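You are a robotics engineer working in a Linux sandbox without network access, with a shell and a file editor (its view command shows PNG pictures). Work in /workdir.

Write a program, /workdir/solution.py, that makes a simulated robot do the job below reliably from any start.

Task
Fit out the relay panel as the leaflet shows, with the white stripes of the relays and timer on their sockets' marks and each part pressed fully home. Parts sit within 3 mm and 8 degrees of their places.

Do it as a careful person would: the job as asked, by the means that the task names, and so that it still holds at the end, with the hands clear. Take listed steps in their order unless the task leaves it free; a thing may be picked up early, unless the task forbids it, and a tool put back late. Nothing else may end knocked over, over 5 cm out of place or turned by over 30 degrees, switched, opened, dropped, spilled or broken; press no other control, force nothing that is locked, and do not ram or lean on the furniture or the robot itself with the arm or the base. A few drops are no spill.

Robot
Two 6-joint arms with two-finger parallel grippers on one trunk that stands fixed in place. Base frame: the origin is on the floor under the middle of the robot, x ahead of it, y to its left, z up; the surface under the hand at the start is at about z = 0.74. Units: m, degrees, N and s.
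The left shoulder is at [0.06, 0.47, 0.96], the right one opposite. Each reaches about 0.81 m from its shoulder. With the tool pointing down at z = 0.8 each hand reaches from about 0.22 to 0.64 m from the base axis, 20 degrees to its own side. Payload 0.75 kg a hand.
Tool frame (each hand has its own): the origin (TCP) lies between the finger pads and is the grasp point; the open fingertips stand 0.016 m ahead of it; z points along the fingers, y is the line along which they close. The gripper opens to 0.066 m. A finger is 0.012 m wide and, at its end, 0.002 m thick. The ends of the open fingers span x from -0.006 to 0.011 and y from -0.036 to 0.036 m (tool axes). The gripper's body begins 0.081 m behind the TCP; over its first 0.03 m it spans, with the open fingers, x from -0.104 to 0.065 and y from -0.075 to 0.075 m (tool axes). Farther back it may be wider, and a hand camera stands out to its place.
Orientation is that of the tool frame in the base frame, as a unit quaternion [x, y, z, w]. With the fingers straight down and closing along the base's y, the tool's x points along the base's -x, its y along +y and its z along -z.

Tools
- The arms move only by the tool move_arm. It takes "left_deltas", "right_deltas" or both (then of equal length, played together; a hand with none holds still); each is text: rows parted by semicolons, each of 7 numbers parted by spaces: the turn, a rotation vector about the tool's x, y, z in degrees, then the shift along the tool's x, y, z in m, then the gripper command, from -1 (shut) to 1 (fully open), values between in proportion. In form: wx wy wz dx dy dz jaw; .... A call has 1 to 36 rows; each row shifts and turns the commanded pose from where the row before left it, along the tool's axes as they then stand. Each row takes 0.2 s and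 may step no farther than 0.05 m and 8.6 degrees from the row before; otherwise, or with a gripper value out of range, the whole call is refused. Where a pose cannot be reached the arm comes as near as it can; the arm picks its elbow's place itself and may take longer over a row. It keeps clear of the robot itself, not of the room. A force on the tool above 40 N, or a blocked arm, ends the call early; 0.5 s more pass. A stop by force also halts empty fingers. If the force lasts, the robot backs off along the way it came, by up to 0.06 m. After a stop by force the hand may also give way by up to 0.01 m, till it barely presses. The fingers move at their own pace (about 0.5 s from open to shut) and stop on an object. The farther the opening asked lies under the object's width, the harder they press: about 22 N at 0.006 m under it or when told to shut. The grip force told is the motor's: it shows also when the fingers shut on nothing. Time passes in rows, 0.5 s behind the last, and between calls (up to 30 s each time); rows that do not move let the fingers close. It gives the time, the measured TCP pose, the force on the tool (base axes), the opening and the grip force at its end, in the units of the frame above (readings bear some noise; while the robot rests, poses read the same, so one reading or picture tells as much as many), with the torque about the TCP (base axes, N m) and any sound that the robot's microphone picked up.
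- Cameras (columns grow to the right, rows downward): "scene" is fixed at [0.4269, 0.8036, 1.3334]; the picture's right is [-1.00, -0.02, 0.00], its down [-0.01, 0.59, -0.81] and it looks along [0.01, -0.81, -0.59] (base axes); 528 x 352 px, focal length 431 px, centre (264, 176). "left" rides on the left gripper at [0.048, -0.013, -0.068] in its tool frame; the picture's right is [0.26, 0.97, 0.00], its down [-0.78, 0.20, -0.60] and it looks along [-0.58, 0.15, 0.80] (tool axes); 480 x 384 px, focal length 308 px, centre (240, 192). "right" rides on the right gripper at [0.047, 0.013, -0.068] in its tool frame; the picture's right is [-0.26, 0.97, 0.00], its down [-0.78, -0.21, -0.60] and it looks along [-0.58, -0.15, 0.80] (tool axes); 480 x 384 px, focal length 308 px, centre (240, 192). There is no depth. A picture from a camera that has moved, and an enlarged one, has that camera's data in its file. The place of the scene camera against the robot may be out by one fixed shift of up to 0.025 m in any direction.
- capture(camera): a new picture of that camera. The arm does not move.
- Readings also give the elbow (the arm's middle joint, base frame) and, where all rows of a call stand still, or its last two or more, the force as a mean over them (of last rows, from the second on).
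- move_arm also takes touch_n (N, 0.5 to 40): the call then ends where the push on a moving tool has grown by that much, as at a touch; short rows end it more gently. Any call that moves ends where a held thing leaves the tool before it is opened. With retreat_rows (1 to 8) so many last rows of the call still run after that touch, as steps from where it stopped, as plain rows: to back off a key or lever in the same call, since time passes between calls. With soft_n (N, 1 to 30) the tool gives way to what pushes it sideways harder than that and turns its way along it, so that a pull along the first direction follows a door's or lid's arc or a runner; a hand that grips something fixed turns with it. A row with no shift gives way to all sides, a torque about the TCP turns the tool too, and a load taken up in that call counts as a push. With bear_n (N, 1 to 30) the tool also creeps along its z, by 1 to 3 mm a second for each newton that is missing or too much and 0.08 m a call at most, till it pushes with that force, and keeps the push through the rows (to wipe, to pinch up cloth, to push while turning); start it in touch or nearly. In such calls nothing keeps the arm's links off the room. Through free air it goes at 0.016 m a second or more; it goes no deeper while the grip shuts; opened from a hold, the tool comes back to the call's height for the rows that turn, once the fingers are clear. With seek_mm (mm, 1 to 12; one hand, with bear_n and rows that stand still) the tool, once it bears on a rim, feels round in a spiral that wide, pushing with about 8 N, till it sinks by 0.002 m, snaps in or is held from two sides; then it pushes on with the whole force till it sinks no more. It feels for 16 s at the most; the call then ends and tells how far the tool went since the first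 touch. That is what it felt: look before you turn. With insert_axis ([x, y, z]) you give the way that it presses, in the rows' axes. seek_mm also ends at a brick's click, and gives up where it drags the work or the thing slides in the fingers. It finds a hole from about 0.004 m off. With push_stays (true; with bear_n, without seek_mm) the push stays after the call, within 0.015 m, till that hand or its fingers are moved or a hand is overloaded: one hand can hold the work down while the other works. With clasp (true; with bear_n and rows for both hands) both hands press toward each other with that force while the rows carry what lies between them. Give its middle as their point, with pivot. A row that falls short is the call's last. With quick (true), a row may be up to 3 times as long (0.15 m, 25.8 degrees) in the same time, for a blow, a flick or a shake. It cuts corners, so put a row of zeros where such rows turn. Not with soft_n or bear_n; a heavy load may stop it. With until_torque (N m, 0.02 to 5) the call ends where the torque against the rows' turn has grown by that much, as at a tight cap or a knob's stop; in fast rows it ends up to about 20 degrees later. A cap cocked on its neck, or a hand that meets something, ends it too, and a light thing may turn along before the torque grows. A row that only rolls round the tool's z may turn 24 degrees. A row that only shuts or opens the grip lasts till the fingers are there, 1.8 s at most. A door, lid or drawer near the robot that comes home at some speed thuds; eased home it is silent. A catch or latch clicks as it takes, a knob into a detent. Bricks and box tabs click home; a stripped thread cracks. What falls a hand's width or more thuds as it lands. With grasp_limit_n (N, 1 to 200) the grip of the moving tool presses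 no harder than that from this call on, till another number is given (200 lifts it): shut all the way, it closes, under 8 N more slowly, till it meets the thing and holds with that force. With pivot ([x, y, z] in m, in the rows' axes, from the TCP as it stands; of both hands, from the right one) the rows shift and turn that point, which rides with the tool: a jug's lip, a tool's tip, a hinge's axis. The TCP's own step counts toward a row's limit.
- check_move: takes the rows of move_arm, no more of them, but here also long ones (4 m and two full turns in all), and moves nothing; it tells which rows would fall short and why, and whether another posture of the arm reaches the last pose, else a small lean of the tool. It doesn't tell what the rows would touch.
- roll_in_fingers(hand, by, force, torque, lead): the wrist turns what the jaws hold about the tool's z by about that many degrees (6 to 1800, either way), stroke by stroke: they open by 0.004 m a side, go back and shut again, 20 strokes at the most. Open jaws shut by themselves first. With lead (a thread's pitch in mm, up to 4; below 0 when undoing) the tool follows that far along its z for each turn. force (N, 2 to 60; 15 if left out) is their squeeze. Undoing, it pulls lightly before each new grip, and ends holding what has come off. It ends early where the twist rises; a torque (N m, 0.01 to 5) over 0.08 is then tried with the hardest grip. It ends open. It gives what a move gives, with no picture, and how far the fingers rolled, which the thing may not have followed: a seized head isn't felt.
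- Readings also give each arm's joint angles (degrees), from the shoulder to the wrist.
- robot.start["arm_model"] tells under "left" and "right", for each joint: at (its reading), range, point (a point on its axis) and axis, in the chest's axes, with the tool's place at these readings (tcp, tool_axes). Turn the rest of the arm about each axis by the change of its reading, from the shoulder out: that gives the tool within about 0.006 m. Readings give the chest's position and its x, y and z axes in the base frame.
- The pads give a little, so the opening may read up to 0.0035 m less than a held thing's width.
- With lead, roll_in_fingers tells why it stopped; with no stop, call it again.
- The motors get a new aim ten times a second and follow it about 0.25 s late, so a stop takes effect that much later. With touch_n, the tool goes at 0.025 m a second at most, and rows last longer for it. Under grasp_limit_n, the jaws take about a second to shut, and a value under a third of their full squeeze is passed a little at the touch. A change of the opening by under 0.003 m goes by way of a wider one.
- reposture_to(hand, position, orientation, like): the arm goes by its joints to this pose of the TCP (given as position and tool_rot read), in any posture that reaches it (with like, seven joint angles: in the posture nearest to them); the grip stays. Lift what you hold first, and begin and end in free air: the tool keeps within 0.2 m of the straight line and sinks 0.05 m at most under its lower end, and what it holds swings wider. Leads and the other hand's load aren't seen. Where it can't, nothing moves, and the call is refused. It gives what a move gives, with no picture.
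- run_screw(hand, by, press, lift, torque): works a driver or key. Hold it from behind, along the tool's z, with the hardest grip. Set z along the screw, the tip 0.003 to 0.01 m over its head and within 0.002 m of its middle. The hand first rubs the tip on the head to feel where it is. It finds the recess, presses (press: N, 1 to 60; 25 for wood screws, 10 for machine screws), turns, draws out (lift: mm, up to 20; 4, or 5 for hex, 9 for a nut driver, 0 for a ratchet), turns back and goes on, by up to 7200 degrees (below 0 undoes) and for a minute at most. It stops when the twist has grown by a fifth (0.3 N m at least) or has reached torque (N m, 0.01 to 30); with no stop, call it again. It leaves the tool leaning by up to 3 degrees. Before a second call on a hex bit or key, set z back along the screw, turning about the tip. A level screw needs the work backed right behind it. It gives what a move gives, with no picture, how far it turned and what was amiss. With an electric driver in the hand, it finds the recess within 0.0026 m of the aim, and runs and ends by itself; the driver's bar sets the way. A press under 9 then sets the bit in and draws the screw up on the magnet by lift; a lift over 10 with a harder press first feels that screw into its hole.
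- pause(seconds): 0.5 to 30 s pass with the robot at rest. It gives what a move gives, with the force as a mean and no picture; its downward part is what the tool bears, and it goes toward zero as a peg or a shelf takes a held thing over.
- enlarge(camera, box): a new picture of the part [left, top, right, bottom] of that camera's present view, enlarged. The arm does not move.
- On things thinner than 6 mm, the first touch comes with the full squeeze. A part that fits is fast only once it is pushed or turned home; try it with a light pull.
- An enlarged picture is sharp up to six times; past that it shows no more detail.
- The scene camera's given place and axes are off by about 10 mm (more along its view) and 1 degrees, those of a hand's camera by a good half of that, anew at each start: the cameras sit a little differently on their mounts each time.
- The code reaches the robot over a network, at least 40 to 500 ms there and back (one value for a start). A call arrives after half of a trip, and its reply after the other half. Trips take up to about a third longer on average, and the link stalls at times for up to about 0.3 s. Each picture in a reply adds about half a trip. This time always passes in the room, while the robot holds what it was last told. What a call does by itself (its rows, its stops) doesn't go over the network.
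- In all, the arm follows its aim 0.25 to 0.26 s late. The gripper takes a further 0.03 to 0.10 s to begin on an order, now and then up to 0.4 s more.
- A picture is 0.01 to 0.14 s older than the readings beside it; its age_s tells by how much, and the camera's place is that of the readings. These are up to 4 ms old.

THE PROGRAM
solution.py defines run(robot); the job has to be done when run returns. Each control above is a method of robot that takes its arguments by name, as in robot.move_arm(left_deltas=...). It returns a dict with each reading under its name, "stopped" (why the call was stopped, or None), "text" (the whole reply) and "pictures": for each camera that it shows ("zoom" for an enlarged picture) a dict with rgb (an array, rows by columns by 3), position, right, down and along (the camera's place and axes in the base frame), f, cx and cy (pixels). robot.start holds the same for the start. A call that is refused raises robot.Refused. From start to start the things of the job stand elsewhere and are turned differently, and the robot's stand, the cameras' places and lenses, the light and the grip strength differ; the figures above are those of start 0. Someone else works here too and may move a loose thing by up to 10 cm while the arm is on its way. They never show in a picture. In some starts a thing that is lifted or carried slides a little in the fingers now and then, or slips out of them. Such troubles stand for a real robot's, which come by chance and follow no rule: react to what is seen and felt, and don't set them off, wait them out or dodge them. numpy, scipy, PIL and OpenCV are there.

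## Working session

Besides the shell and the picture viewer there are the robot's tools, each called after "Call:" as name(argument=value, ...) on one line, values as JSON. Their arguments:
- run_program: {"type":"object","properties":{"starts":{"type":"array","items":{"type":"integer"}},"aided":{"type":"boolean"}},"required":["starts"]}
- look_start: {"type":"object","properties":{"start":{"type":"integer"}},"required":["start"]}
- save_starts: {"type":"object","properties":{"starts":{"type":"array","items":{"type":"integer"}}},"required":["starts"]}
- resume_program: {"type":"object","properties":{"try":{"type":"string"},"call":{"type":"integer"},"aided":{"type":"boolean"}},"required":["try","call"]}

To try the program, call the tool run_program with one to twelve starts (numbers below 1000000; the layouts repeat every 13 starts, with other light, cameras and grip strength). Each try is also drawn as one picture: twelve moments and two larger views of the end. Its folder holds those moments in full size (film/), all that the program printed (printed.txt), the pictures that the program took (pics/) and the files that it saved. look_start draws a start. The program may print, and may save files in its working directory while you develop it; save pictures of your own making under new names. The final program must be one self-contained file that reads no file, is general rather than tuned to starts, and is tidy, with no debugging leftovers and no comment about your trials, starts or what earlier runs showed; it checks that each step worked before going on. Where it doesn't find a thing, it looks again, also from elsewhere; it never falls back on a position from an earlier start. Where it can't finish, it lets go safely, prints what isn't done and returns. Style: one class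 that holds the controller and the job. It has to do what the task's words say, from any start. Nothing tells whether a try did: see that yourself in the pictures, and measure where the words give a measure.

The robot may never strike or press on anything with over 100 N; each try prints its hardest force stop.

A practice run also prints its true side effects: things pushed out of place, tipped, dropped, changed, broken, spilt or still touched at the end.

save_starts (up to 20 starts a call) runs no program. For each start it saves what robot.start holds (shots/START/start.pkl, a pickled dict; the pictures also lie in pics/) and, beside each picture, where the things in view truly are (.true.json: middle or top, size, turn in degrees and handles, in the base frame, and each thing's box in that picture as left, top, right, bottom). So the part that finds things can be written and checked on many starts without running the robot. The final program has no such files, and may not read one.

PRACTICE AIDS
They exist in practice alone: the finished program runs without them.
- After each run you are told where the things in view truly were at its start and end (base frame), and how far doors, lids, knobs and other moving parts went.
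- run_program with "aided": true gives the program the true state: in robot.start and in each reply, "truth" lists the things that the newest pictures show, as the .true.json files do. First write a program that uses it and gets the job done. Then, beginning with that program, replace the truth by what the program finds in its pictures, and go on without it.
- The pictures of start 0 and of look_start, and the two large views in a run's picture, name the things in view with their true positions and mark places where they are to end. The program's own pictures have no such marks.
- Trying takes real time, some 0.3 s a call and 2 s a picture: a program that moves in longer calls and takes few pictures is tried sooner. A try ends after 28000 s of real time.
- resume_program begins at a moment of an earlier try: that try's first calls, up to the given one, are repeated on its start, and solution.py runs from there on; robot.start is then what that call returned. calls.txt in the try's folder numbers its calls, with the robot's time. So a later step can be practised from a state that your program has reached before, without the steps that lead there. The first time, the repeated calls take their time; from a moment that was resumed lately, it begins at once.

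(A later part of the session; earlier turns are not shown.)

Call:
run_program(starts=[6,8])

```text
start 6: the program ran to its end; ended at 301 s after 146 calls; force stops 0; side effects: none; picture: runs/010_start6/film.png
truly, at the start (base frame, m): blue topped relay middle [0.321, 0.126, 0.772], turned 102.0 degrees; orange relay middle [0.661, 0.422, 0.772], turned -33.0 degrees; blue topped relay middle [0.588, 0.105, 0.772], turned 58.0 degrees; grey timer middle [0.628, 0.178, 0.756], turned 75.0 degrees; green fuse middle [0.346, -0.219, 0.747], turned 62.0 degrees; green fuse middle [0.328, 0.019, 0.747], turned 2.0 degrees; red fuse middle [0.451, 0.102, 0.755], turned 87.0 degrees; clear fuse cover middle [0.288, -0.037, 0.758], turned 79.0 degrees; clear fuse cover middle [0.526, -0.168, 0.758], turned 23.0 degrees; clear fuse cover middle [0.61, -0.056, 0.758], turned -160.0 degrees; red link plug middle [0.757, 0.284, 0.759], turned -22.0 degrees; yellow link plug middle [0.38, 0.146, 0.759], turned 158.0 degrees; blue link plug middle [0.336, 0.241, 0.759], turned -22.0 degrees; black link plug middle [0.386, 0.246, 0.759], turned 60.0 degrees; new blue coil middle [0.435, -0.31, 0.753], turned -82.0 degrees
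truly, at the end (base frame, m): blue topped relay middle [0.321, 0.126, 0.772], turned 102.0 degrees; orange relay middle [0.661, 0.422, 0.772], turned -33.0 degrees; blue topped relay middle [0.588, 0.105, 0.772], turned 58.0 degrees; grey timer middle [0.628, 0.178, 0.756], turned 75.0 degrees; green fuse middle [0.328, 0.019, 0.747], turned 2.0 degrees; red fuse middle [0.451, 0.102, 0.755], turned 87.0 degrees; clear fuse cover middle [0.288, -0.037, 0.758], turned 79.0 degrees; clear fuse cover middle [0.526, -0.168, 0.758], turned 23.0 degrees; clear fuse cover middle [0.61, -0.056, 0.758], turned -160.0 degrees; red link plug middle [0.757, 0.284, 0.759], turned -22.0 degrees; yellow link plug middle [0.38, 0.146, 0.759], turned 158.0 degrees; blue link plug middle [0.336, 0.241, 0.759], turned -22.0 degrees; black link plug middle [0.386, 0.246, 0.759], turned 60.0 degrees; blue work shirt middle [0.467, 0.673, 0.784], its own corners (two of the hem, then the upper outer ends) [[0.373, 0.665, 0.744], [0.477, 0.692, 0.742], [0.386, 0.544, 0.752], [0.398, 0.732, 0.741]], the middle of its top edge [0.577, 0.641, 0.744], 12% lying open; grey arc cover middle [0.45, -0.47, 0.83], turned -90.0 degrees; white coil retainer middle [0.45, -0.47, 0.79], turned -90.0 degrees
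STOP stopped in row 11 (left hand): the force on the tool changed by as much as was asked; the commanded pose now lies on the row's line, as far along as the tool got

start 8: the program ran to its end; ended at 291 s after 146 calls; force stops 0; side effects: none; picture: runs/010_start8/film.png
truly, at the start (base frame, m): blue topped relay middle [0.602, -0.068, 0.772], turned 153.0 degrees; orange relay middle [0.612, 0.234, 0.772], turned -34.0 degrees; blue topped relay middle [0.582, 0.069, 0.772], turned -20.0 degrees; grey timer middle [0.33, 0.059, 0.774], turned -161.0 degrees; green fuse middle [0.526, -0.25, 0.747], turned 65.0 degrees; green fuse middle [0.369, 0.211, 0.747], turned 108.0 degrees; red fuse middle [0.275, -0.17, 0.747], turned -17.0 degrees; clear fuse cover middle [0.341, -0.259, 0.758], turned 6.0 degrees; clear fuse cover middle [0.326, -0.047, 0.758], turned 14.0 degrees; clear fuse cover middle [0.637, -0.15, 0.758], turned 42.0 degrees; red link plug middle [0.621, 0.16, 0.759], turned -109.0 degrees; yellow link plug middle [0.396, 0.374, 0.759], turned 127.0 degrees; blue link plug middle [0.309, 0.333, 0.759], turned -75.0 degrees; black link plug middle [0.485, 0.215, 0.759], turned 33.0 degrees; new blue coil middle [0.435, -0.36, 0.753], turned -82.0 degrees; leaflet middle [0.777, 0.15, 0.873], turned -94.0 degrees
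truly, at the end (base frame, m): blue topped relay middle [0.587, -0.125, 0.756], turned 150.0 degrees; orange relay middle [0.612, 0.234, 0.772], turned -34.0 degrees; blue topped relay middle [0.615, -0.034, 0.756], turned -82.0 degrees; grey timer middle [0.33, 0.059, 0.774], turned -161.0 degrees; green fuse middle [0.526, -0.25, 0.747], turned 65.0 degrees; green fuse middle [0.369, 0.211, 0.747], turned 108.0 degrees; clear fuse cover middle [0.326, -0.047, 0.758], turned 14.0 degrees; clear fuse cover middle [0.645, -0.161, 0.758], turned 54.0 degrees; red link plug middle [0.621, 0.16, 0.759], turned -109.0 degrees; yellow link plug middle [0.396, 0.374, 0.759], turned 127.0 degrees; blue link plug middle [0.309, 0.333, 0.759], turned -75.0 degrees; black link plug middle [0.485, 0.215, 0.759], turned 33.0 degrees; blue work shirt middle [0.467, 0.623, 0.784], its own corners (two of the hem, then the upper outer ends) [[0.373, 0.615, 0.744], [0.477, 0.642, 0.742], [0.386, 0.494, 0.752], [0.398, 0.682, 0.741]], the middle of its top edge [0.577, 0.591, 0.744], 12% lying open; grey arc cover middle [0.45, -0.52, 0.83], turned -90.0 degrees; white coil retainer middle [0.45, -0.52, 0.79], turned -90.0 degrees; burnt coil middle [0.45, -0.52, 0.773], turned -90.0 degrees
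STOP stopped in row 11 (left hand): the force on the tool changed by as much as was asked; the commanded pose now lies on the row's line, as far along as the tool got
```

```bash
cd /workdir; for d in $(ls -d runs/* | tail -2); do ls -l --time-style=full-iso $d/log.txt; grep -v -E '^(right|chest|left_elbow|left joints|left_grasp|left_opening)' $d/log.txt; done
```

```text
-rw-r--r-- 1 agent agent 4500 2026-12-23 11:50:50.296901061 +0000 runs/010_start6/log.txt
int
[2.08 1.94 1.59 2.52 0.61 0.69] [0.6  0.34 1.37] then down [ 0.5 -0.5  0.7]
[1.28 2.8  1.2  1.33 0.51 0.51] [ 0.07 -0.51  0.5 ] then down [-0.1  0.1 -2.2]
[3.39 2.64 0.85 0.79 1.21 1.57] [ 0.15  1.56 -2.35] then down [ 0.3 -0.5 -1.2]
app
[2.41 0.87 1.93 1.53 0.43 1.29] [-1.18 -0.53 -0.12] then down [ 0.8 -0.5 -4.4]
[2.15 1.14 0.53 1.07 1.36 0.49] [-0.46 -0.17 -0.94] then down [ 0.1  0.  -5.5]
[1.3  0.5  0.71 0.54 0.92 0.41] [0.39 0.09 0.57] then down [ 0.4 -0.1 -5.2]
dither
[1.73 1.02 0.6  0.6  0.24 0.91] [ 0.9  -0.08  0.97] then down [ 0.9 -0.9  0.4]
[1.31 0.98 2.94 2.61 1.54 1.1 ] [-0.99 -0.46 -1.08] then down [ 0.7 -1.2  0.3]
[0.54 1.49 3.38 0.73 1.04 0.4 ] [-0.32  0.23  1.02] then down [ 0.8 -0.7  0.4]
int
[4.07 0.41 0.73 2.68 0.93 1.84] [-1.05  1.52 -2.9 ] then down [ 1.4 -1.1  0.3]
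[3.3  0.72 0.71 0.93 1.27 1.03] [-1.01  0.19 -0.38] then down [ 1.2 -1.1 -0.1]
[1.91 1.23 3.45 1.03 1.74 1.1 ] [ 1.03 -0.4   1.32] then down [ 0.8 -0.8 -1.9]
app
[2.98 1.21 0.24 0.16 0.64 0.76] [-0.69 -0.32  0.23] then down [ 0.3  0.3 -6.2]
[0.49 0.58 1.22 0.55 0.8  1.08] [-0.56  0.93 -0.77] then down [ 0.5 -0.3 -5.3]
[0.75 0.56 0.68 0.25 0.47 0.52] [0.15 0.5  0.77] then down [ 0.6 -0.4 -6.6]
dither
[4.51 2.37 0.93 0.83 1.97 0.85] [-0.22 -0.82  0.81] then down [ 1.  -0.9 -0.9]
[2.87 2.77 1.37 1.2  1.78 0.97] [-0.97 -0.06 -0.9 ] then down [ 1.5 -1.  -0.7]
[1.77 0.2  0.31 0.94 1.04 1.01] [-0.81  0.59 -0.17] then down [ 1.8 -1.6  0.2]
[-1.7 -0.4 -0.6] 0.7754 [0.66, 0.54, 2.2] [ 0.13  0.14 -0.06 -0.19  0.5   0.4 ] [-0.02 -0.56 -0.25  0.02  0.12  0.02] None
[-1.4 -0.3 -0.7] 0.7713 [0.92, 0.2, 1.98] [ 0.12  0.14 -0.04 -0.19  0.36  0.39] [ 0.02 -0.96 -0.94  0.07 -0.16  0.05] None
[-1.8 -0.4 -1.1] 0.7669 [0.71, -0.07, 2.18] [ 0.13  0.25 -0.13 -0.19  0.57  0.41] [-0.09 -0.51 -0.36  0.04  0.03  0.06] None
[-1.7 -0.5 -1.5] 0.7625 [0.73, 0.22, 2.08] [ 0.15  0.29 -0.07 -0.2   0.35  0.43] [ 0.25 -1.01 -0.69  0.12  0.01  0.02] None
[-1.9 -0.4 -1.4] 0.7586 [0.17, 0.0, 1.91] [ 0.13  0.29 -0.11 -0.2   0.51  0.42] [ 0.17 -0.48 -0.19  0.09  0.13  0.03] None
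[-1.8 -0.2  0.2] 0.7562 [-0.04, 0.57, 7.09] [ 0.1  -0.05  0.05 -0.21  0.47  0.39] [-0.02 -2.76 -0.82  0.04  0.47  0.05] None
[-1.6 -0.1  4.1] 0.7561 [-5.7, 0.25, 22.38] [ 0.08 -0.7   0.02 -0.21  1.14  0.37] [-0.25 -6.52 -1.19 -0.06  1.39  0.01] None
[-1.5  0.   7.9] 0.7559 [-11.47, 0.58, 35.98] [ 0.07 -1.38  0.11 -0.21  1.61  0.36] [-0.35 -9.54 -0.   -0.04  2.99  0.05] None
time: 291.2
left_position: [0.3983, 0.4694, 0.7561]
left_tool_rot: [0.0, 1.0, 0.0, -0.004]
left_wrist_force: [-0.9, -0.2, 1.8]
left_ft_torque: [-0.01, -0.11, -0.04]
left_joint angles: [0.1, 24.4, 0.0, 123.0, -0.1, 33.2, 0.1]
stopped in row 11 (left hand): the force on the tool changed by as much as was asked; the commanded pose now lies on the row's line, as far along as the tool got
[0.3982, 0.4694, 0.7562] [0.0, 1.0, 0.0, -0.004] [1.8, -0.3, 1.1]
[0.3955, 0.47, 0.7723] [0.0, 1.0, 0.0, -0.01] [4.1, -1.1, -3.7]
time: 298.9
left_position: [0.398, 0.4702, 0.7562]
left_tool_rot: [0.0, 1.0, 0.0, -0.001]
left_wrist_force: [-4.2, 0.3, 17.1]
left_mean force: [-3.35, -0.05, 14.87]
left_ft_torque: [0.02, 0.24, -0.04]
left_joint angles: [0.0, 24.3, 0.0, 123.3, 0.0, 32.6, 0.0]
[0.398, 0.4702, 0.7562] [0.0, 1.0, 0.0, -0.001] [-3.6, -0.8, 16.5]
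[0.3939, 0.47, 0.774] [0.0, 1.0, 0.0, -0.01] [2.9, 0.0, -3.1]
-rw-r--r-- 1 agent agent 4531 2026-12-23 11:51:20.188484838 +0000 runs/010_start8/log.txt
int
[1.82 1.88 0.2  0.74 2.43 0.61] [ 0.4  -0.46  3.57] then down [ 0.9 -1.1  0.6]
[1.93 1.39 0.92 0.52 1.24 2.34] [ 0.77 -2.21  2.8 ] then down [-0.2  0.1 -1.9]
[1.07 0.56 2.18 0.44 1.75 0.88] [-0.15  0.86 -0.25] then down [ 0.8 -0.9  0.2]
app
[2.56 1.2  1.05 0.74 0.55 1.03] [ 0.12 -1.03  0.28] then down [-0.4  0.9 -5.5]
[0.41 0.64 0.72 0.71 0.57 0.83] [ 0.04  0.83 -0.74] then down [ 0.2  0.  -6.5]
[0.22 1.42 1.52 0.53 0.28 0.58] [-0.51  0.29 -1.33] then down [ 0.  -0.1 -5.2]
dither
[3.29 2.23 1.8  1.65 0.21 0.88] [-0.4  -0.78  0.67] then down [ 0.9 -0.5  0.4]
[0.66 0.84 0.94 1.61 0.29 0.95] [-0.39 -0.86  1.92] then down [ 0.6 -1.1  0.1]
[2.95 2.29 1.76 0.73 0.51 1.44] [-1.32 -0.57 -1.38] then down [ 0.5 -1.1  0.3]
int
[4.25 0.1  0.31 1.84 1.65 0.98] [-0.35  0.92 -2.5 ] then down [ 0.3 -0.2 -2.2]
[1.78 1.01 1.23 0.87 0.93 1.25] [ 1.09 -0.61  1.32] then down [ 0.6 -0.2 -2.1]
[0.68 2.39 0.61 0.52 0.61 0.66] [0.63 0.2  1.02] then down [ 1.6 -1.5 -0.3]
app
[1.66 2.23 1.49 1.17 0.29 1.18] [-0.79  0.88  0.73] then down [ 0.3 -0.2 -5.7]
[0.91 0.74 0.28 0.77 0.33 0.22] [ 0.14 -0.17 -1.17] then down [ 0.3 -0.4 -6. ]
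[1.4  1.49 1.45 0.5  0.85 0.58] [ 0.55 -0.2   0.27] then down [-0.3  0.3 -5.7]
dither
[2.91 0.17 2.18 0.29 2.05 0.4 ] [ 0.38 -0.12  1.51] then down [ 1.5 -1.6 -0.5]
[1.86 0.49 0.35 1.35 0.24 2.29] [-0.47  2.24 -1.7 ] then down [ 1.1 -1.9 -0.2]
[2.   1.03 1.55 1.54 1.72 1.18] [-1.11  0.39  0.03] then down [ 1.5 -1.4 -0.3]
[-0.3  0.6  0.6] 0.7766 [0.66, -0.25, 2.12] [-0.03 -0.04 -0.12 -0.19  0.39  0.01] [-0.17 -0.87 -0.77 -0.05 -0.14 -0.  ] None
[-0.9  0.6 -0.4] 0.7716 [0.28, -0.15, 1.99] [-0.03  0.05  0.03 -0.2   0.15  0.01] [-0.02 -0.72 -0.43 -0.06  0.02 -0.05] None
[-1.1  0.5  0.1] 0.7681 [0.31, -0.15, 2.05] [-0.02 -0.05  0.07 -0.2   0.21 -0.08] [-0.19 -0.45 -0.13 -0.06  0.13  0.02] None
[-1.5  0.5 -1. ] 0.763 [-0.69, -0.14, 2.14] [-0.02  0.18 -0.02 -0.21  0.3  -0.08] [ 0.05 -0.2   0.4   0.04  0.38  0.02] None
[-1.6  0.2 -0.6] 0.7594 [-0.65, 0.08, 2.12] [ 0.03  0.1   0.   -0.21  0.36  0.09] [-0.26 -0.27  0.24 -0.08  0.27 -0.01] None
[-1.6  0.2  0. ] 0.756 [-0.82, 0.61, 4.2] [ 0.03  0.    0.   -0.21  0.46  0.1 ] [-0.5  -1.57 -0.01 -0.13  0.5   0.03] None
[-1.4  0.3  3.7] 0.7557 [-6.3, 1.04, 18.84] [ 0.02 -0.65  0.06 -0.21  0.93  0.08] [-0.59 -5.33 -0.39 -0.11  1.35  0.05] None
[-1.2  0.6  7.5] 0.7555 [-12.44, 1.13, 32.61] [-0.03 -1.33  0.13 -0.21  1.42  0.03] [-0.29 -8.8   0.2  -0.12  2.7  -0.02] None
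time: 281.5
left_position: [0.3969, 0.4703, 0.7562]
left_tool_rot: [0.001, 1.0, 0.001, -0.005]
left_wrist_force: [-0.8, -0.6, -0.4]
left_ft_torque: [0.0, -0.12, -0.02]
left_joint angles: [0.0, 24.3, 0.0, 123.1, -0.2, 33.2, 0.0]
stopped in row 11 (left hand): the force on the tool changed by as much as was asked; the commanded pose now lies on the row's line, as far along as the tool got
[0.3968, 0.4703, 0.7562] [0.001, 1.0, 0.001, -0.005] [0.6, 0.2, 0.5]
[0.3938, 0.4705, 0.7714] [0.001, 1.0, 0.001, -0.012] [2.9, 0.4, -3.7]
time: 289.0
left_position: [0.398, 0.4706, 0.7558]
left_tool_rot: [0.001, 1.0, 0.001, -0.002]
left_wrist_force: [-6.7, -0.8, 16.9]
left_mean force: [-4.89, 0.12, 15.08]
left_ft_torque: [0.02, -0.05, -0.01]
left_joint angles: [0.0, 24.3, 0.0, 123.2, -0.2, 32.7, -0.1]
[0.398, 0.4706, 0.7558] [0.001, 1.0, 0.001, -0.002] [-5.6, -0.1, 17.0]
[0.3932, 0.4704, 0.7754] [0.001, 1.0, 0.001, -0.013] [1.6, 0.3, -2.7]
```

```bash
cd /workdir; ls; ls dev src runs; cat src/a_geom.py
```

```text
dev
pics
runs
shots
solution.py
src
start0
view
dev:
__pycache__
carve.py
edge0.py
fitfinger.py
fitfinger2.py
fitpanel.py
kfit.py
kfit2.py
kin.py
mont.py
ortho.py
panel.pkl
sfm.pkl
sfm.py
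sfm2.pkl
surv.py

runs:
002_start1
003_start3
004_start3
005_start3
006_start4
007_start17
008_start6
009_start4
010_start6
010_start8

src:
a_geom.py
"""Fits out the relay panel: fuses, fuse covers, link plugs, then relays and timer.

Things are found by fitting simple solid models to the hand cameras' pictures.
The panel itself serves as the target on which the arms are calibrated.
Lengths are in metres, but the models are written in millimetres.
"""
import cv2
import numpy as np
from scipy.spatial.transform import Rotation

MM = 0.001
TABLE = 0.74
UP = np.array([0.0, 0.0, 1.0])


# ---------------------------------------------------------------- poses

def pose(rot=np.eye(3), at=(0, 0, 0)):
    """4 x 4 pose; takes stacks of rotations and places as well."""
    rot, at = np.asarray(rot, float), np.asarray(at, float)
    out = np.zeros(np.broadcast_shapes(rot.shape[:-2], at.shape[:-1]) + (4, 4))
    out[..., :3, :3], out[..., :3, 3], out[..., 3, 3] = rot, at, 1
    return out


def shift(x=0.0, y=0.0, z=0.0):
    return pose(at=np.stack(np.broadcast_arrays(x, y, z), -1))


def spin(vector):
    vector = np.asarray(vector, float)
    return Rotation.from_rotvec(vector.reshape(-1, 3)).as_matrix().reshape(vector.shape + (3,))


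def turn(axis, degrees):
    return pose(spin(np.radians(degrees)[..., None] * np.eye(3)["xyz".index(axis)]))


def rotvec(rot):
    return Rotation.from_matrix(rot[..., :3, :3]).as_rotvec()


def inverse(frame):
    rot = np.swapaxes(frame[..., :3, :3], -1, -2)
    return pose(rot, -(rot @ frame[..., :3, 3:])[..., 0])


def apply(frame, points):
    return points @ np.swapaxes(frame[..., :3, :3], -1, -2) + frame[..., None, :3, 3]


def nudge(step):
    """The small motion given by a shift and a rotation vector."""
    return pose(spin(step[..., 3:]), step[..., :3])


def offset(a, b):
    """The step that nudges pose a into pose b, in a's axes."""
    between = inverse(a) @ b
    return np.concatenate([between[..., :3, 3], rotvec(between)], -1)


def norm(vectors):
    return np.linalg.norm(vectors, axis=-1)


def unit(vectors):
    return vectors / np.maximum(norm(vectors), 1e-12)[..., None]


def stiffness(mm, degrees):
    """Information matrix of a pose known to so many millimetres and degrees."""
    return np.diag(np.r_[np.broadcast_to(mm, 3) * MM, np.radians(np.broadcast_to(degrees, 3))] ** -2.0)


# ---------------------------------------------------------------- solid models

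def prism(outline, z0, z1, colour, frame=np.eye(4)):
    """Convex solid: the rings of corners at its two ends, and its colour."""
    rings = [np.c_[outline, np.full(len(outline), z)] * MM for z in (z0, z1)]
    return apply(frame, np.array(rings)), colour


def block(x, y, long, wide, z0, z1, colour, radius=0.0):
    steps = (0, 45, 90) if radius else (0,)
    outline = [(x + sx * (long / 2 - radius) + radius * np.cos(np.radians(90 * k + a)),
                y + sy * (wide / 2 - radius) + radius * np.sin(np.radians(90 * k + a)))
               for k, (sx, sy) in enumerate(((1, 1), (-1, 1), (-1, -1), (1, -1))) for a in steps]
    return prism(outline, z0, z1, colour)


def rod(x, y, radius, z0, z1, colour, frame=np.eye(4), sides=16):
    angles = np.arange(sides) * 2 * np.pi / sides
    return prism(np.c_[x + radius * np.cos(angles), y + radius * np.sin(angles)], z0, z1, colour, frame)


def facets(rings):
    """Normals of a solid's sides and two ends, and a point on each."""
    low, high = rings
    sides = unit(np.cross(np.roll(low, -1, 0) - high, np.roll(high, -1, 0) - low))
    ends = [unit(np.cross(ring, np.roll(ring, -1, 0)).sum(0)) for ring in (low[::-1], high)]
    return np.vstack([sides, ends]), np.vstack([low, low[:1], high[:1]])


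def edges_of(rings):
    """Both ends of each edge and the normals of the two faces that meet in it.

    A solid thinner than 0.3 mm is a print on a surface: it has its outline only.
    """
    low, high = rings
    normals = facets(rings)[0]
    sides, bottom, top = normals[:-2], normals[[-2] * len(low)], normals[[-1] * len(low)]
    if norm(high[0] - low[0]) < 0.3 * MM:
        return np.stack([high, np.roll(high, -1, 0), top, top], 1)
    return np.concatenate([np.stack([high, np.roll(high, -1, 0), top, sides], 1),
                           np.stack([low, np.roll(low, -1, 0), bottom, sides], 1),
                           np.stack([low, high, sides, np.roll(sides, 1, 0)], 1)])


def make_model(solids, spacing):
    """Samples the edges and faces of the solids about every `spacing` mm."""
    spacing *= MM
    random = np.random.default_rng(0)
    edges = np.concatenate([edges_of(rings) for rings, _ in solids])
    lengths = norm(edges[:, 1] - edges[:, 0])
    ends = np.cumsum(lengths)
    along = np.arange(spacing / 2, ends[-1], spacing)
    index = np.searchsorted(ends, along)
    share = (ends[index] - along) / lengths[index]
    a, b, first, second = edges[index].transpose(1, 0, 2)
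    bend = (first * second).sum(1)
    spots, spot_normals, colours, hulls = [], [], [], []
    for rings, colour in solids:
        low, high = rings
        normals, anchors = facets(rings)
        if norm(high[0] - low[0]) >= 0.3 * MM or len(low) == 4:
            hulls.append((normals, (normals * anchors).sum(1)))
        faces = [np.array([low[k - 1], low[k], high[k], high[k - 1]]) for k in np.roll(range(len(low)), -1)]
        for face, normal in zip(faces + [low, high], normals):
            for p, q in zip(face[1:-1] - face[0], face[2:] - face[0]):
                count = int(norm(np.cross(p, q)) / 2 / (2 * spacing) ** 2 + random.random())
                mix = (random.random(2) + np.arange(count)[:, None] * [0.7549, 0.5698]) % 1
                mix = np.where(mix.sum(1, keepdims=True) > 1, 1 - mix, mix)
                spots += list(face[0] + mix @ [p, q])
                spot_normals += [normal] * count
                colours += [colour] * count
    corners = np.concatenate([rings.reshape(-1, 3) for rings, _ in solids])
    return {"points": b + (a - b) * share[:, None], "tangents": unit(b - a), "normals": (first, second),
            "crease": (bend < 0.5) | (bend > 0.9999), "hulls": hulls, "corners": corners,
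            "index": index, "share": share,
            "spots": np.array(spots), "spot_normals": np.array(spot_normals), "colours": np.array(colours)}


def hidden(model, eye, points, skin=-0.05 * MM):
    """Which of the points the model hides from the eye; all in the model's frame."""
    out = np.zeros(len(points), bool)
    rays = eye - points
    for normals, levels in model["hulls"]:
        rate = normals @ rays.T
        when = ((levels + skin)[:, None] - normals @ points.T) / np.where(np.abs(rate) < 1e-9, 1e-9, rate)
        enters = np.where(rate <= -1e-9, when, 0).max(0)
        leaves = np.where(rate > -1e-9, when, 1).min(0)
        out |= leaves > enters
    return out


def visible_edges(model, eye):
    rays = eye - model["points"]
    first, second = ((normal * rays).sum(1) > 0 for normal in model["normals"])
    index = np.flatnonzero((first ^ second) | (first & second & model["crease"]))
    return index[~hidden(model, eye, model["points"][index])]
```

```bash
cd /workdir; cat dev/kin.py; cat dev/edge0.py
```

```text
import numpy as np, pickle, time
from scipy.spatial.transform import Rotation as Rot
J6=[0,1,3,4,5,6]
def pose(R=np.eye(3),p=(0,0,0)):
    T=np.eye(4);T[:3,:3]=R;T[:3,3]=p;return T
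def inv(T):
    return pose(T[:3,:3].T,-T[:3,:3].T@T[:3,3])
def rv(v): return Rot.from_rotvec(v).as_matrix()
def logR(R): return Rot.from_matrix(R).as_rotvec()
def Rz(d): return rv([0,0,np.radians(d)])
def Ry(d): return rv([0,np.radians(d),0])
def Rx(d): return rv([np.radians(d),0,0])
DOWN=np.diag([-1.,1,-1])
def campose(p):
    R=np.array([p['right'],p['down'],p['along']]).T
    u,_,vt=np.linalg.svd(R)
    return pose(u@vt,p['position'])
class Arm:
    def __init__(s,start,hand):
        m=start['arm_model'][hand]; c=np.array([0,0,0.96])
        s.at=np.radians(m['at'])[J6]; s.rng=np.radians(m['range'])[J6]
        s.pt=np.array(m['point'])[J6]+c; s.ax=np.array(m['axis'])[J6]; s.ax/=np.linalg.norm(s.ax,axis=1)[:,None]
        u,_,vt=np.linalg.svd(np.array(m['tool_axes']).T)
        s.T0=pose(u@vt,np.array(m['tcp'])+c)
    def fk(s,q,jac=False):
        T=np.eye(4);A=[];P=[]
        for a,p,d in zip(s.ax,s.pt,q-s.at):
            A.append(T[:3,:3]@a);P.append(T[:3,:3]@p+T[:3,3])
            R=rv(a*d);T=T@pose(R,p-R@p)
        T=T@s.T0
        if not jac: return T
        A=np.array(A);P=np.array(P)
        return T,np.vstack([np.cross(A,T[:3,3]-P).T,A.T]),P
    def ik(s,T,q):
        q=np.array(q,float)
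        for i in range(60):
            F,J,_=s.fk(q,True)
            e=np.r_[T[:3,3]-F[:3,3],logR(T[:3,:3]@F[:3,:3].T)]
            if np.abs(e).max()<1e-7: break
            d=np.linalg.solve(J.T@J+1e-6*np.eye(6),J.T@e)
            q=q+d*min(1,0.3/np.abs(d).max())
        ok=np.abs(e).max()<1e-4 and (q>s.rng[:,0]).all() and (q<s.rng[:,1]).all()
        return q,ok
def rows(rs): return '; '.join(' '.join('%.6f'%v for v in r) for r in rs)
class Bot:
    def __init__(s,robot):
        s.r=robot; s.last=robot.start; s.log=[]; s.pics=[]
        s.arm={h:Arm(robot.start,h) for h in('left','right')}
        s.cmd={h:s.tcp(h) for h in s.arm}; s.jaw={h:1.0 for h in s.arm}
    def tcp(s,h): return pose(Rot.from_quat(s.last[h+'_tool_rot']).as_matrix(),s.last[h+'_position'])
    def q(s,h): return np.radians(s.last[h+'_joint angles'])[J6]
    def send(s,h,Ts,jaw=None,**k):
        if jaw is not None: s.jaw[h]=jaw
        for i in range(0,len(Ts),36):
            rs=[]
            for T in Ts[i:i+36]:
                D=inv(s.cmd[h])@T; s.cmd[h]=T
                rs.append([*np.degrees(logR(D[:3,:3])),*D[:3,3],s.jaw[h]])
            s.last=s.r.move_arm(**{h+'_deltas':rows(rs)},**k)
            s.log.append(dict(h=h,cmd=s.cmd[h],r={a:b for a,b in s.last.items() if a!='pictures'}))
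            if s.last['stopped']: print('STOP',s.last['stopped']); break
        return s.last
    def line(s,h,T,step=0.04,still=2,**k):
        A=s.cmd[h]; w=logR(T[:3,:3]@A[:3,:3].T); d=T[:3,3]-A[:3,3]
        n=int(max(np.linalg.norm(d)/step,np.degrees(np.linalg.norm(w))/8))+1
        return s.send(h,[pose(rv(w*t)@A[:3,:3],A[:3,3]+d*t) for t in np.arange(1,n+1)/n]+[T]*still,**k)
    def joint(s,h,q1,still=2,**k):
        a=s.arm[h]; q0,_=a.ik(s.cmd[h],s.q(h)); n=1
        while True:
            Ts=[a.fk(q0+(q1-q0)*t) for t in np.arange(n+1)/n]
            Ds=[inv(A)@B for A,B in zip(Ts,Ts[1:])]
            m=max(max(np.linalg.norm(D[:3,3])/0.045,np.degrees(np.linalg.norm(logR(D[:3,:3])))/8.3) for D in Ds)
            if m<=1: break
            n=max(n+1,int(n*m))
        return s.send(h,Ts[1:]+[Ts[-1]]*still,**k)
    def snap(s,cam,box=None,tag=None):
        r=s.r.capture(camera=cam) if box is None else s.r.enlarge(camera=cam,box=[int(b) for b in box])
        p=dict(r['pictures'][cam if box is None else 'zoom']); p['cam']=cam; p['tag']=tag; p['truth']=r.get('truth')
        p['read']={a:b for a,b in s.last.items() if a not in('pictures','text','truth','arm_model')}
        s.pics.append(p); return p
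    def save(s,name='data.pkl'):
        pickle.dump(dict(start=s.r.start,log=s.log,pics=s.pics),open(name,'wb'))
def view_pose(bot,h,target,dist,pitch=0,roll=0,lean=0,px=(240,192)):
    """tool pose: pitch>0 leans fingers outward from the shoulder, roll about tool z"""
    st=bot.r.start; C=inv(bot.arm[h].T0)@campose(st['pictures'][h])
    sh=np.array([0.06,0.47 if h=='left' else -0.47]); az=np.degrees(np.arctan2(*(np.array(target[:2])-sh)[::-1]))
    R=Rz(az)@Ry(-pitch)@Rx(lean)@DOWN@Rz(roll)
    ray=np.array([(px[0]-240)/308.5,(px[1]-192)/308.5,1]);ray/=np.linalg.norm(ray)
    return pose(R,np.array(target)-R@(C[:3,:3]@ray*dist+C[:3,3]))
def reach(bot,h,T):
    sh=np.array([0.06,0.47 if h=='left' else -0.47]); az=np.arctan2(*(T[:2,3]-sh)[::-1])
    return bot.arm[h].ik(T,[-az if h=='left' else az,0.3,1.4,0,1.3,0])
def park(bot,h):
    q=bot.q(h).copy(); q[1:]=np.radians([-25,100,0,90,0]); bot.joint(h,q); q[0]=0; bot.joint(h,q)
def mosaic(b,h,z,tag,cols=None,rws=None):
    w,hh=480//z,384//z; big=np.zeros((384*z,480*z,3),np.uint8)
    for j in (rws or range(z)):
        for i in (cols or range(z)):
            p=b.snap(h,[i*w,j*hh,(i+1)*w,(j+1)*hh]); b.pics.pop()
            if i==j==1: print(p['f'],p['cx'],p['cy'])
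            big[j*384:(j+1)*384,i*480:(i+1)*480]=p['rgb']
    p.update(rgb=big,f=308.5*z,cx=240.*z,cy=192.*z,tag=tag); b.pics.append(p)
    from PIL import Image; Image.fromarray(big).save(tag+'.png')
import os; os.environ['OPENBLAS_NUM_THREADS']='1'
import pickle,sys,time
from PIL import Image
exec(open('/workdir/src/a_geom.py').read())
np.set_printoptions(precision=2,suppress=True,linewidth=170)
def project(view,Y): return Y[...,:2]/Y[...,2:]*view['f']+view['c']
def mkview(p,cam,mask=None):
    return dict(rgb=p['rgb'],img=cv2.GaussianBlur(p['rgb'].astype(np.float32),(0,0),0.6),f=p['f'],c=np.array([p['cx'],p['cy']])-0.5,cam=cam,mask=mask)
def find_edges(model,T,view,reach):
    M=inverse(view['cam'])@T
    idx=visible_edges(model,inverse(M)[:3,3])
    Y=apply(M,model['points'][idx]);uv=project(view,Y)
    d=project(view,Y+model['tangents'][idx]@M[:3,:3].T*1e-4)-uv
    H,W=view['rgb'].shape[:2]
    ok=(Y[:,2]>0.02)&(uv>3).all(1)&(uv<[W-4,H-4]).all(1)&(norm(d)>0.25e-4*view['f']/Y[:,2])
    if view['mask'] is not None: ok[ok]=view['mask'][uv[ok,1].astype(int),uv[ok,0].astype(int)]>0
    idx,uv,t=idx[ok],uv[ok],unit(d[ok]);n=t[:,::-1]*[1,-1]
    if not len(idx): return None
    s=np.arange(-reach-1.5,reach+1.6,0.5)
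    prof=sum(cv2.remap(view['img'],(uv[:,None]+s[:,None]*n[:,None]+k*t[:,None]).astype(np.float32),None,cv2.INTER_LINEAR,borderMode=cv2.BORDER_REPLICATE) for k in(-1.2,0,1.2))/3
    g=norm(prof[:,2:]-prof[:,:-2]);a,b,c=g[:,:-2],g[:,1:-1],g[:,2:]
    st=np.where((b>a)&(b>=c),b/(prof[:,2:-2].mean(2)+40),0)
    pos=s[2:-2]+0.25*(c-a)/np.maximum(2*b-a-c,1e-6)
    o=np.argsort(-st,1)[:,:3];st=np.take_along_axis(st,o,1);pos=np.take_along_axis(pos,o,1).clip(-99,99)
    return dict(idx=idx,n=n,at=(uv*n).sum(1)[:,None]+pos,w=st**2/(st**2+0.1**2)*np.sqrt(st/(st[:,:1]+1e-9)))
def resid(P,M,view,e,sig):
    Y=apply(M,P);r=e['at']-(project(view,Y)*e['n']).sum(1)[:,None]
    w=e['w']*np.exp(-0.5*(r/sig)**2);W=w.sum(1)
    g=np.c_[e['n'],-(e['n']*Y[:,:2]).sum(1)/Y[:,2]]*view['f']/Y[:,2:]@M[:3,:3]
    return (w*r).sum(1)/(W+1e-12),W/(W+0.15),g
def refine(model,T,views,sigs=(4,2,1,0.6),prior=None,T0=None):
    prior=stiffness(30,10) if prior is None else prior;T0=T if T0 is None else T0
    for sig in sigs:
        es=[(v,e) for v in views if (e:=find_edges(model,T,v,2.5*sig))]
        for it in range(4):
            H=prior.copy();b=-prior@offset(T0,T);out=[]
            for v,e in es:
                P=model['points'][e['idx']];r,w,g=resid(P,inverse(v['cam'])@T,v,e,sig)
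                J=np.c_[g,np.cross(P,g)];H+=J.T*w@J/sig**2;b+=J.T@(w*r)/sig**2;out.append((e['idx'],r,w,J))
            T=T@nudge(np.linalg.solve(H,b))
    return T,out
def draw(view,items,scale=1,box=None):
    im=cv2.resize(view['rgb'],None,fx=scale,fy=scale,interpolation=cv2.INTER_CUBIC)
    for model,T in items:
        M=inverse(view['cam'])@T;idx=visible_edges(model,inverse(M)[:3,3]);Y=apply(M,model['points'][idx])
        for u,v in (project(view,Y[Y[:,2]>0.01])+0.5)*scale-0.5:
            if abs(u)<1e4 and abs(v)<1e4: cv2.circle(im,(int(u*16),int(v*16)),14,(255,0,255),-1,cv2.LINE_AA,4)
    if box is not None: im=im[int(box[1]*scale):int(box[3]*scale),int(box[0]*scale):int(box[2]*scale)]
    return im
def fit_params(fn,par,groups,spacing,sigs,fixed=(),lam=2.0):
    """groups: list of [T,views,prior]; one joint step on params with poses marginalised"""
    model=make_model(fn(par),spacing);keys=[k for k in par if k not in fixed]
    def pts(p):
        E=np.concatenate([edges_of(r) for r,_ in fn(p)])[model['index']];return E[:,1]+(E[:,0]-E[:,1])*model['share'][:,None]
    dP=np.stack([(pts({**par,k:par[k]+0.01})-model['points'])/0.01 for k in keys],-1)
    A=np.eye(len(keys))*lam;b=np.zeros(len(keys));stat=[]
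    for G in groups:
        z=(G[1][0]['f']/308.5)**0.7
        G[0],out=refine(model,G[0],G[1],[s*z for s in sigs],G[2])
        if not out: continue
        idx,r,w,J=[np.concatenate(x) for x in zip(*out)];w2=w/z**2
        K=np.einsum('ni,nik->nk',J[:,:3],dP[idx]);B=K.T*w2@J
        A+=K.T*w2@K-B@np.linalg.solve(J.T*w2@J+(stiffness(30,10) if G[2] is None else G[2]),B.T);b+=K.T@(w2*r)
        stat.append((w.mean(),np.sqrt((w*r*r).sum()/w.sum())))
    d=np.linalg.solve(A,b).clip(-.4,.4)
    for k,x in zip(keys,d): par[k]=round(float(par[k]+1.5*x),2)
    return np.array(stat),np.abs(d).max()
```

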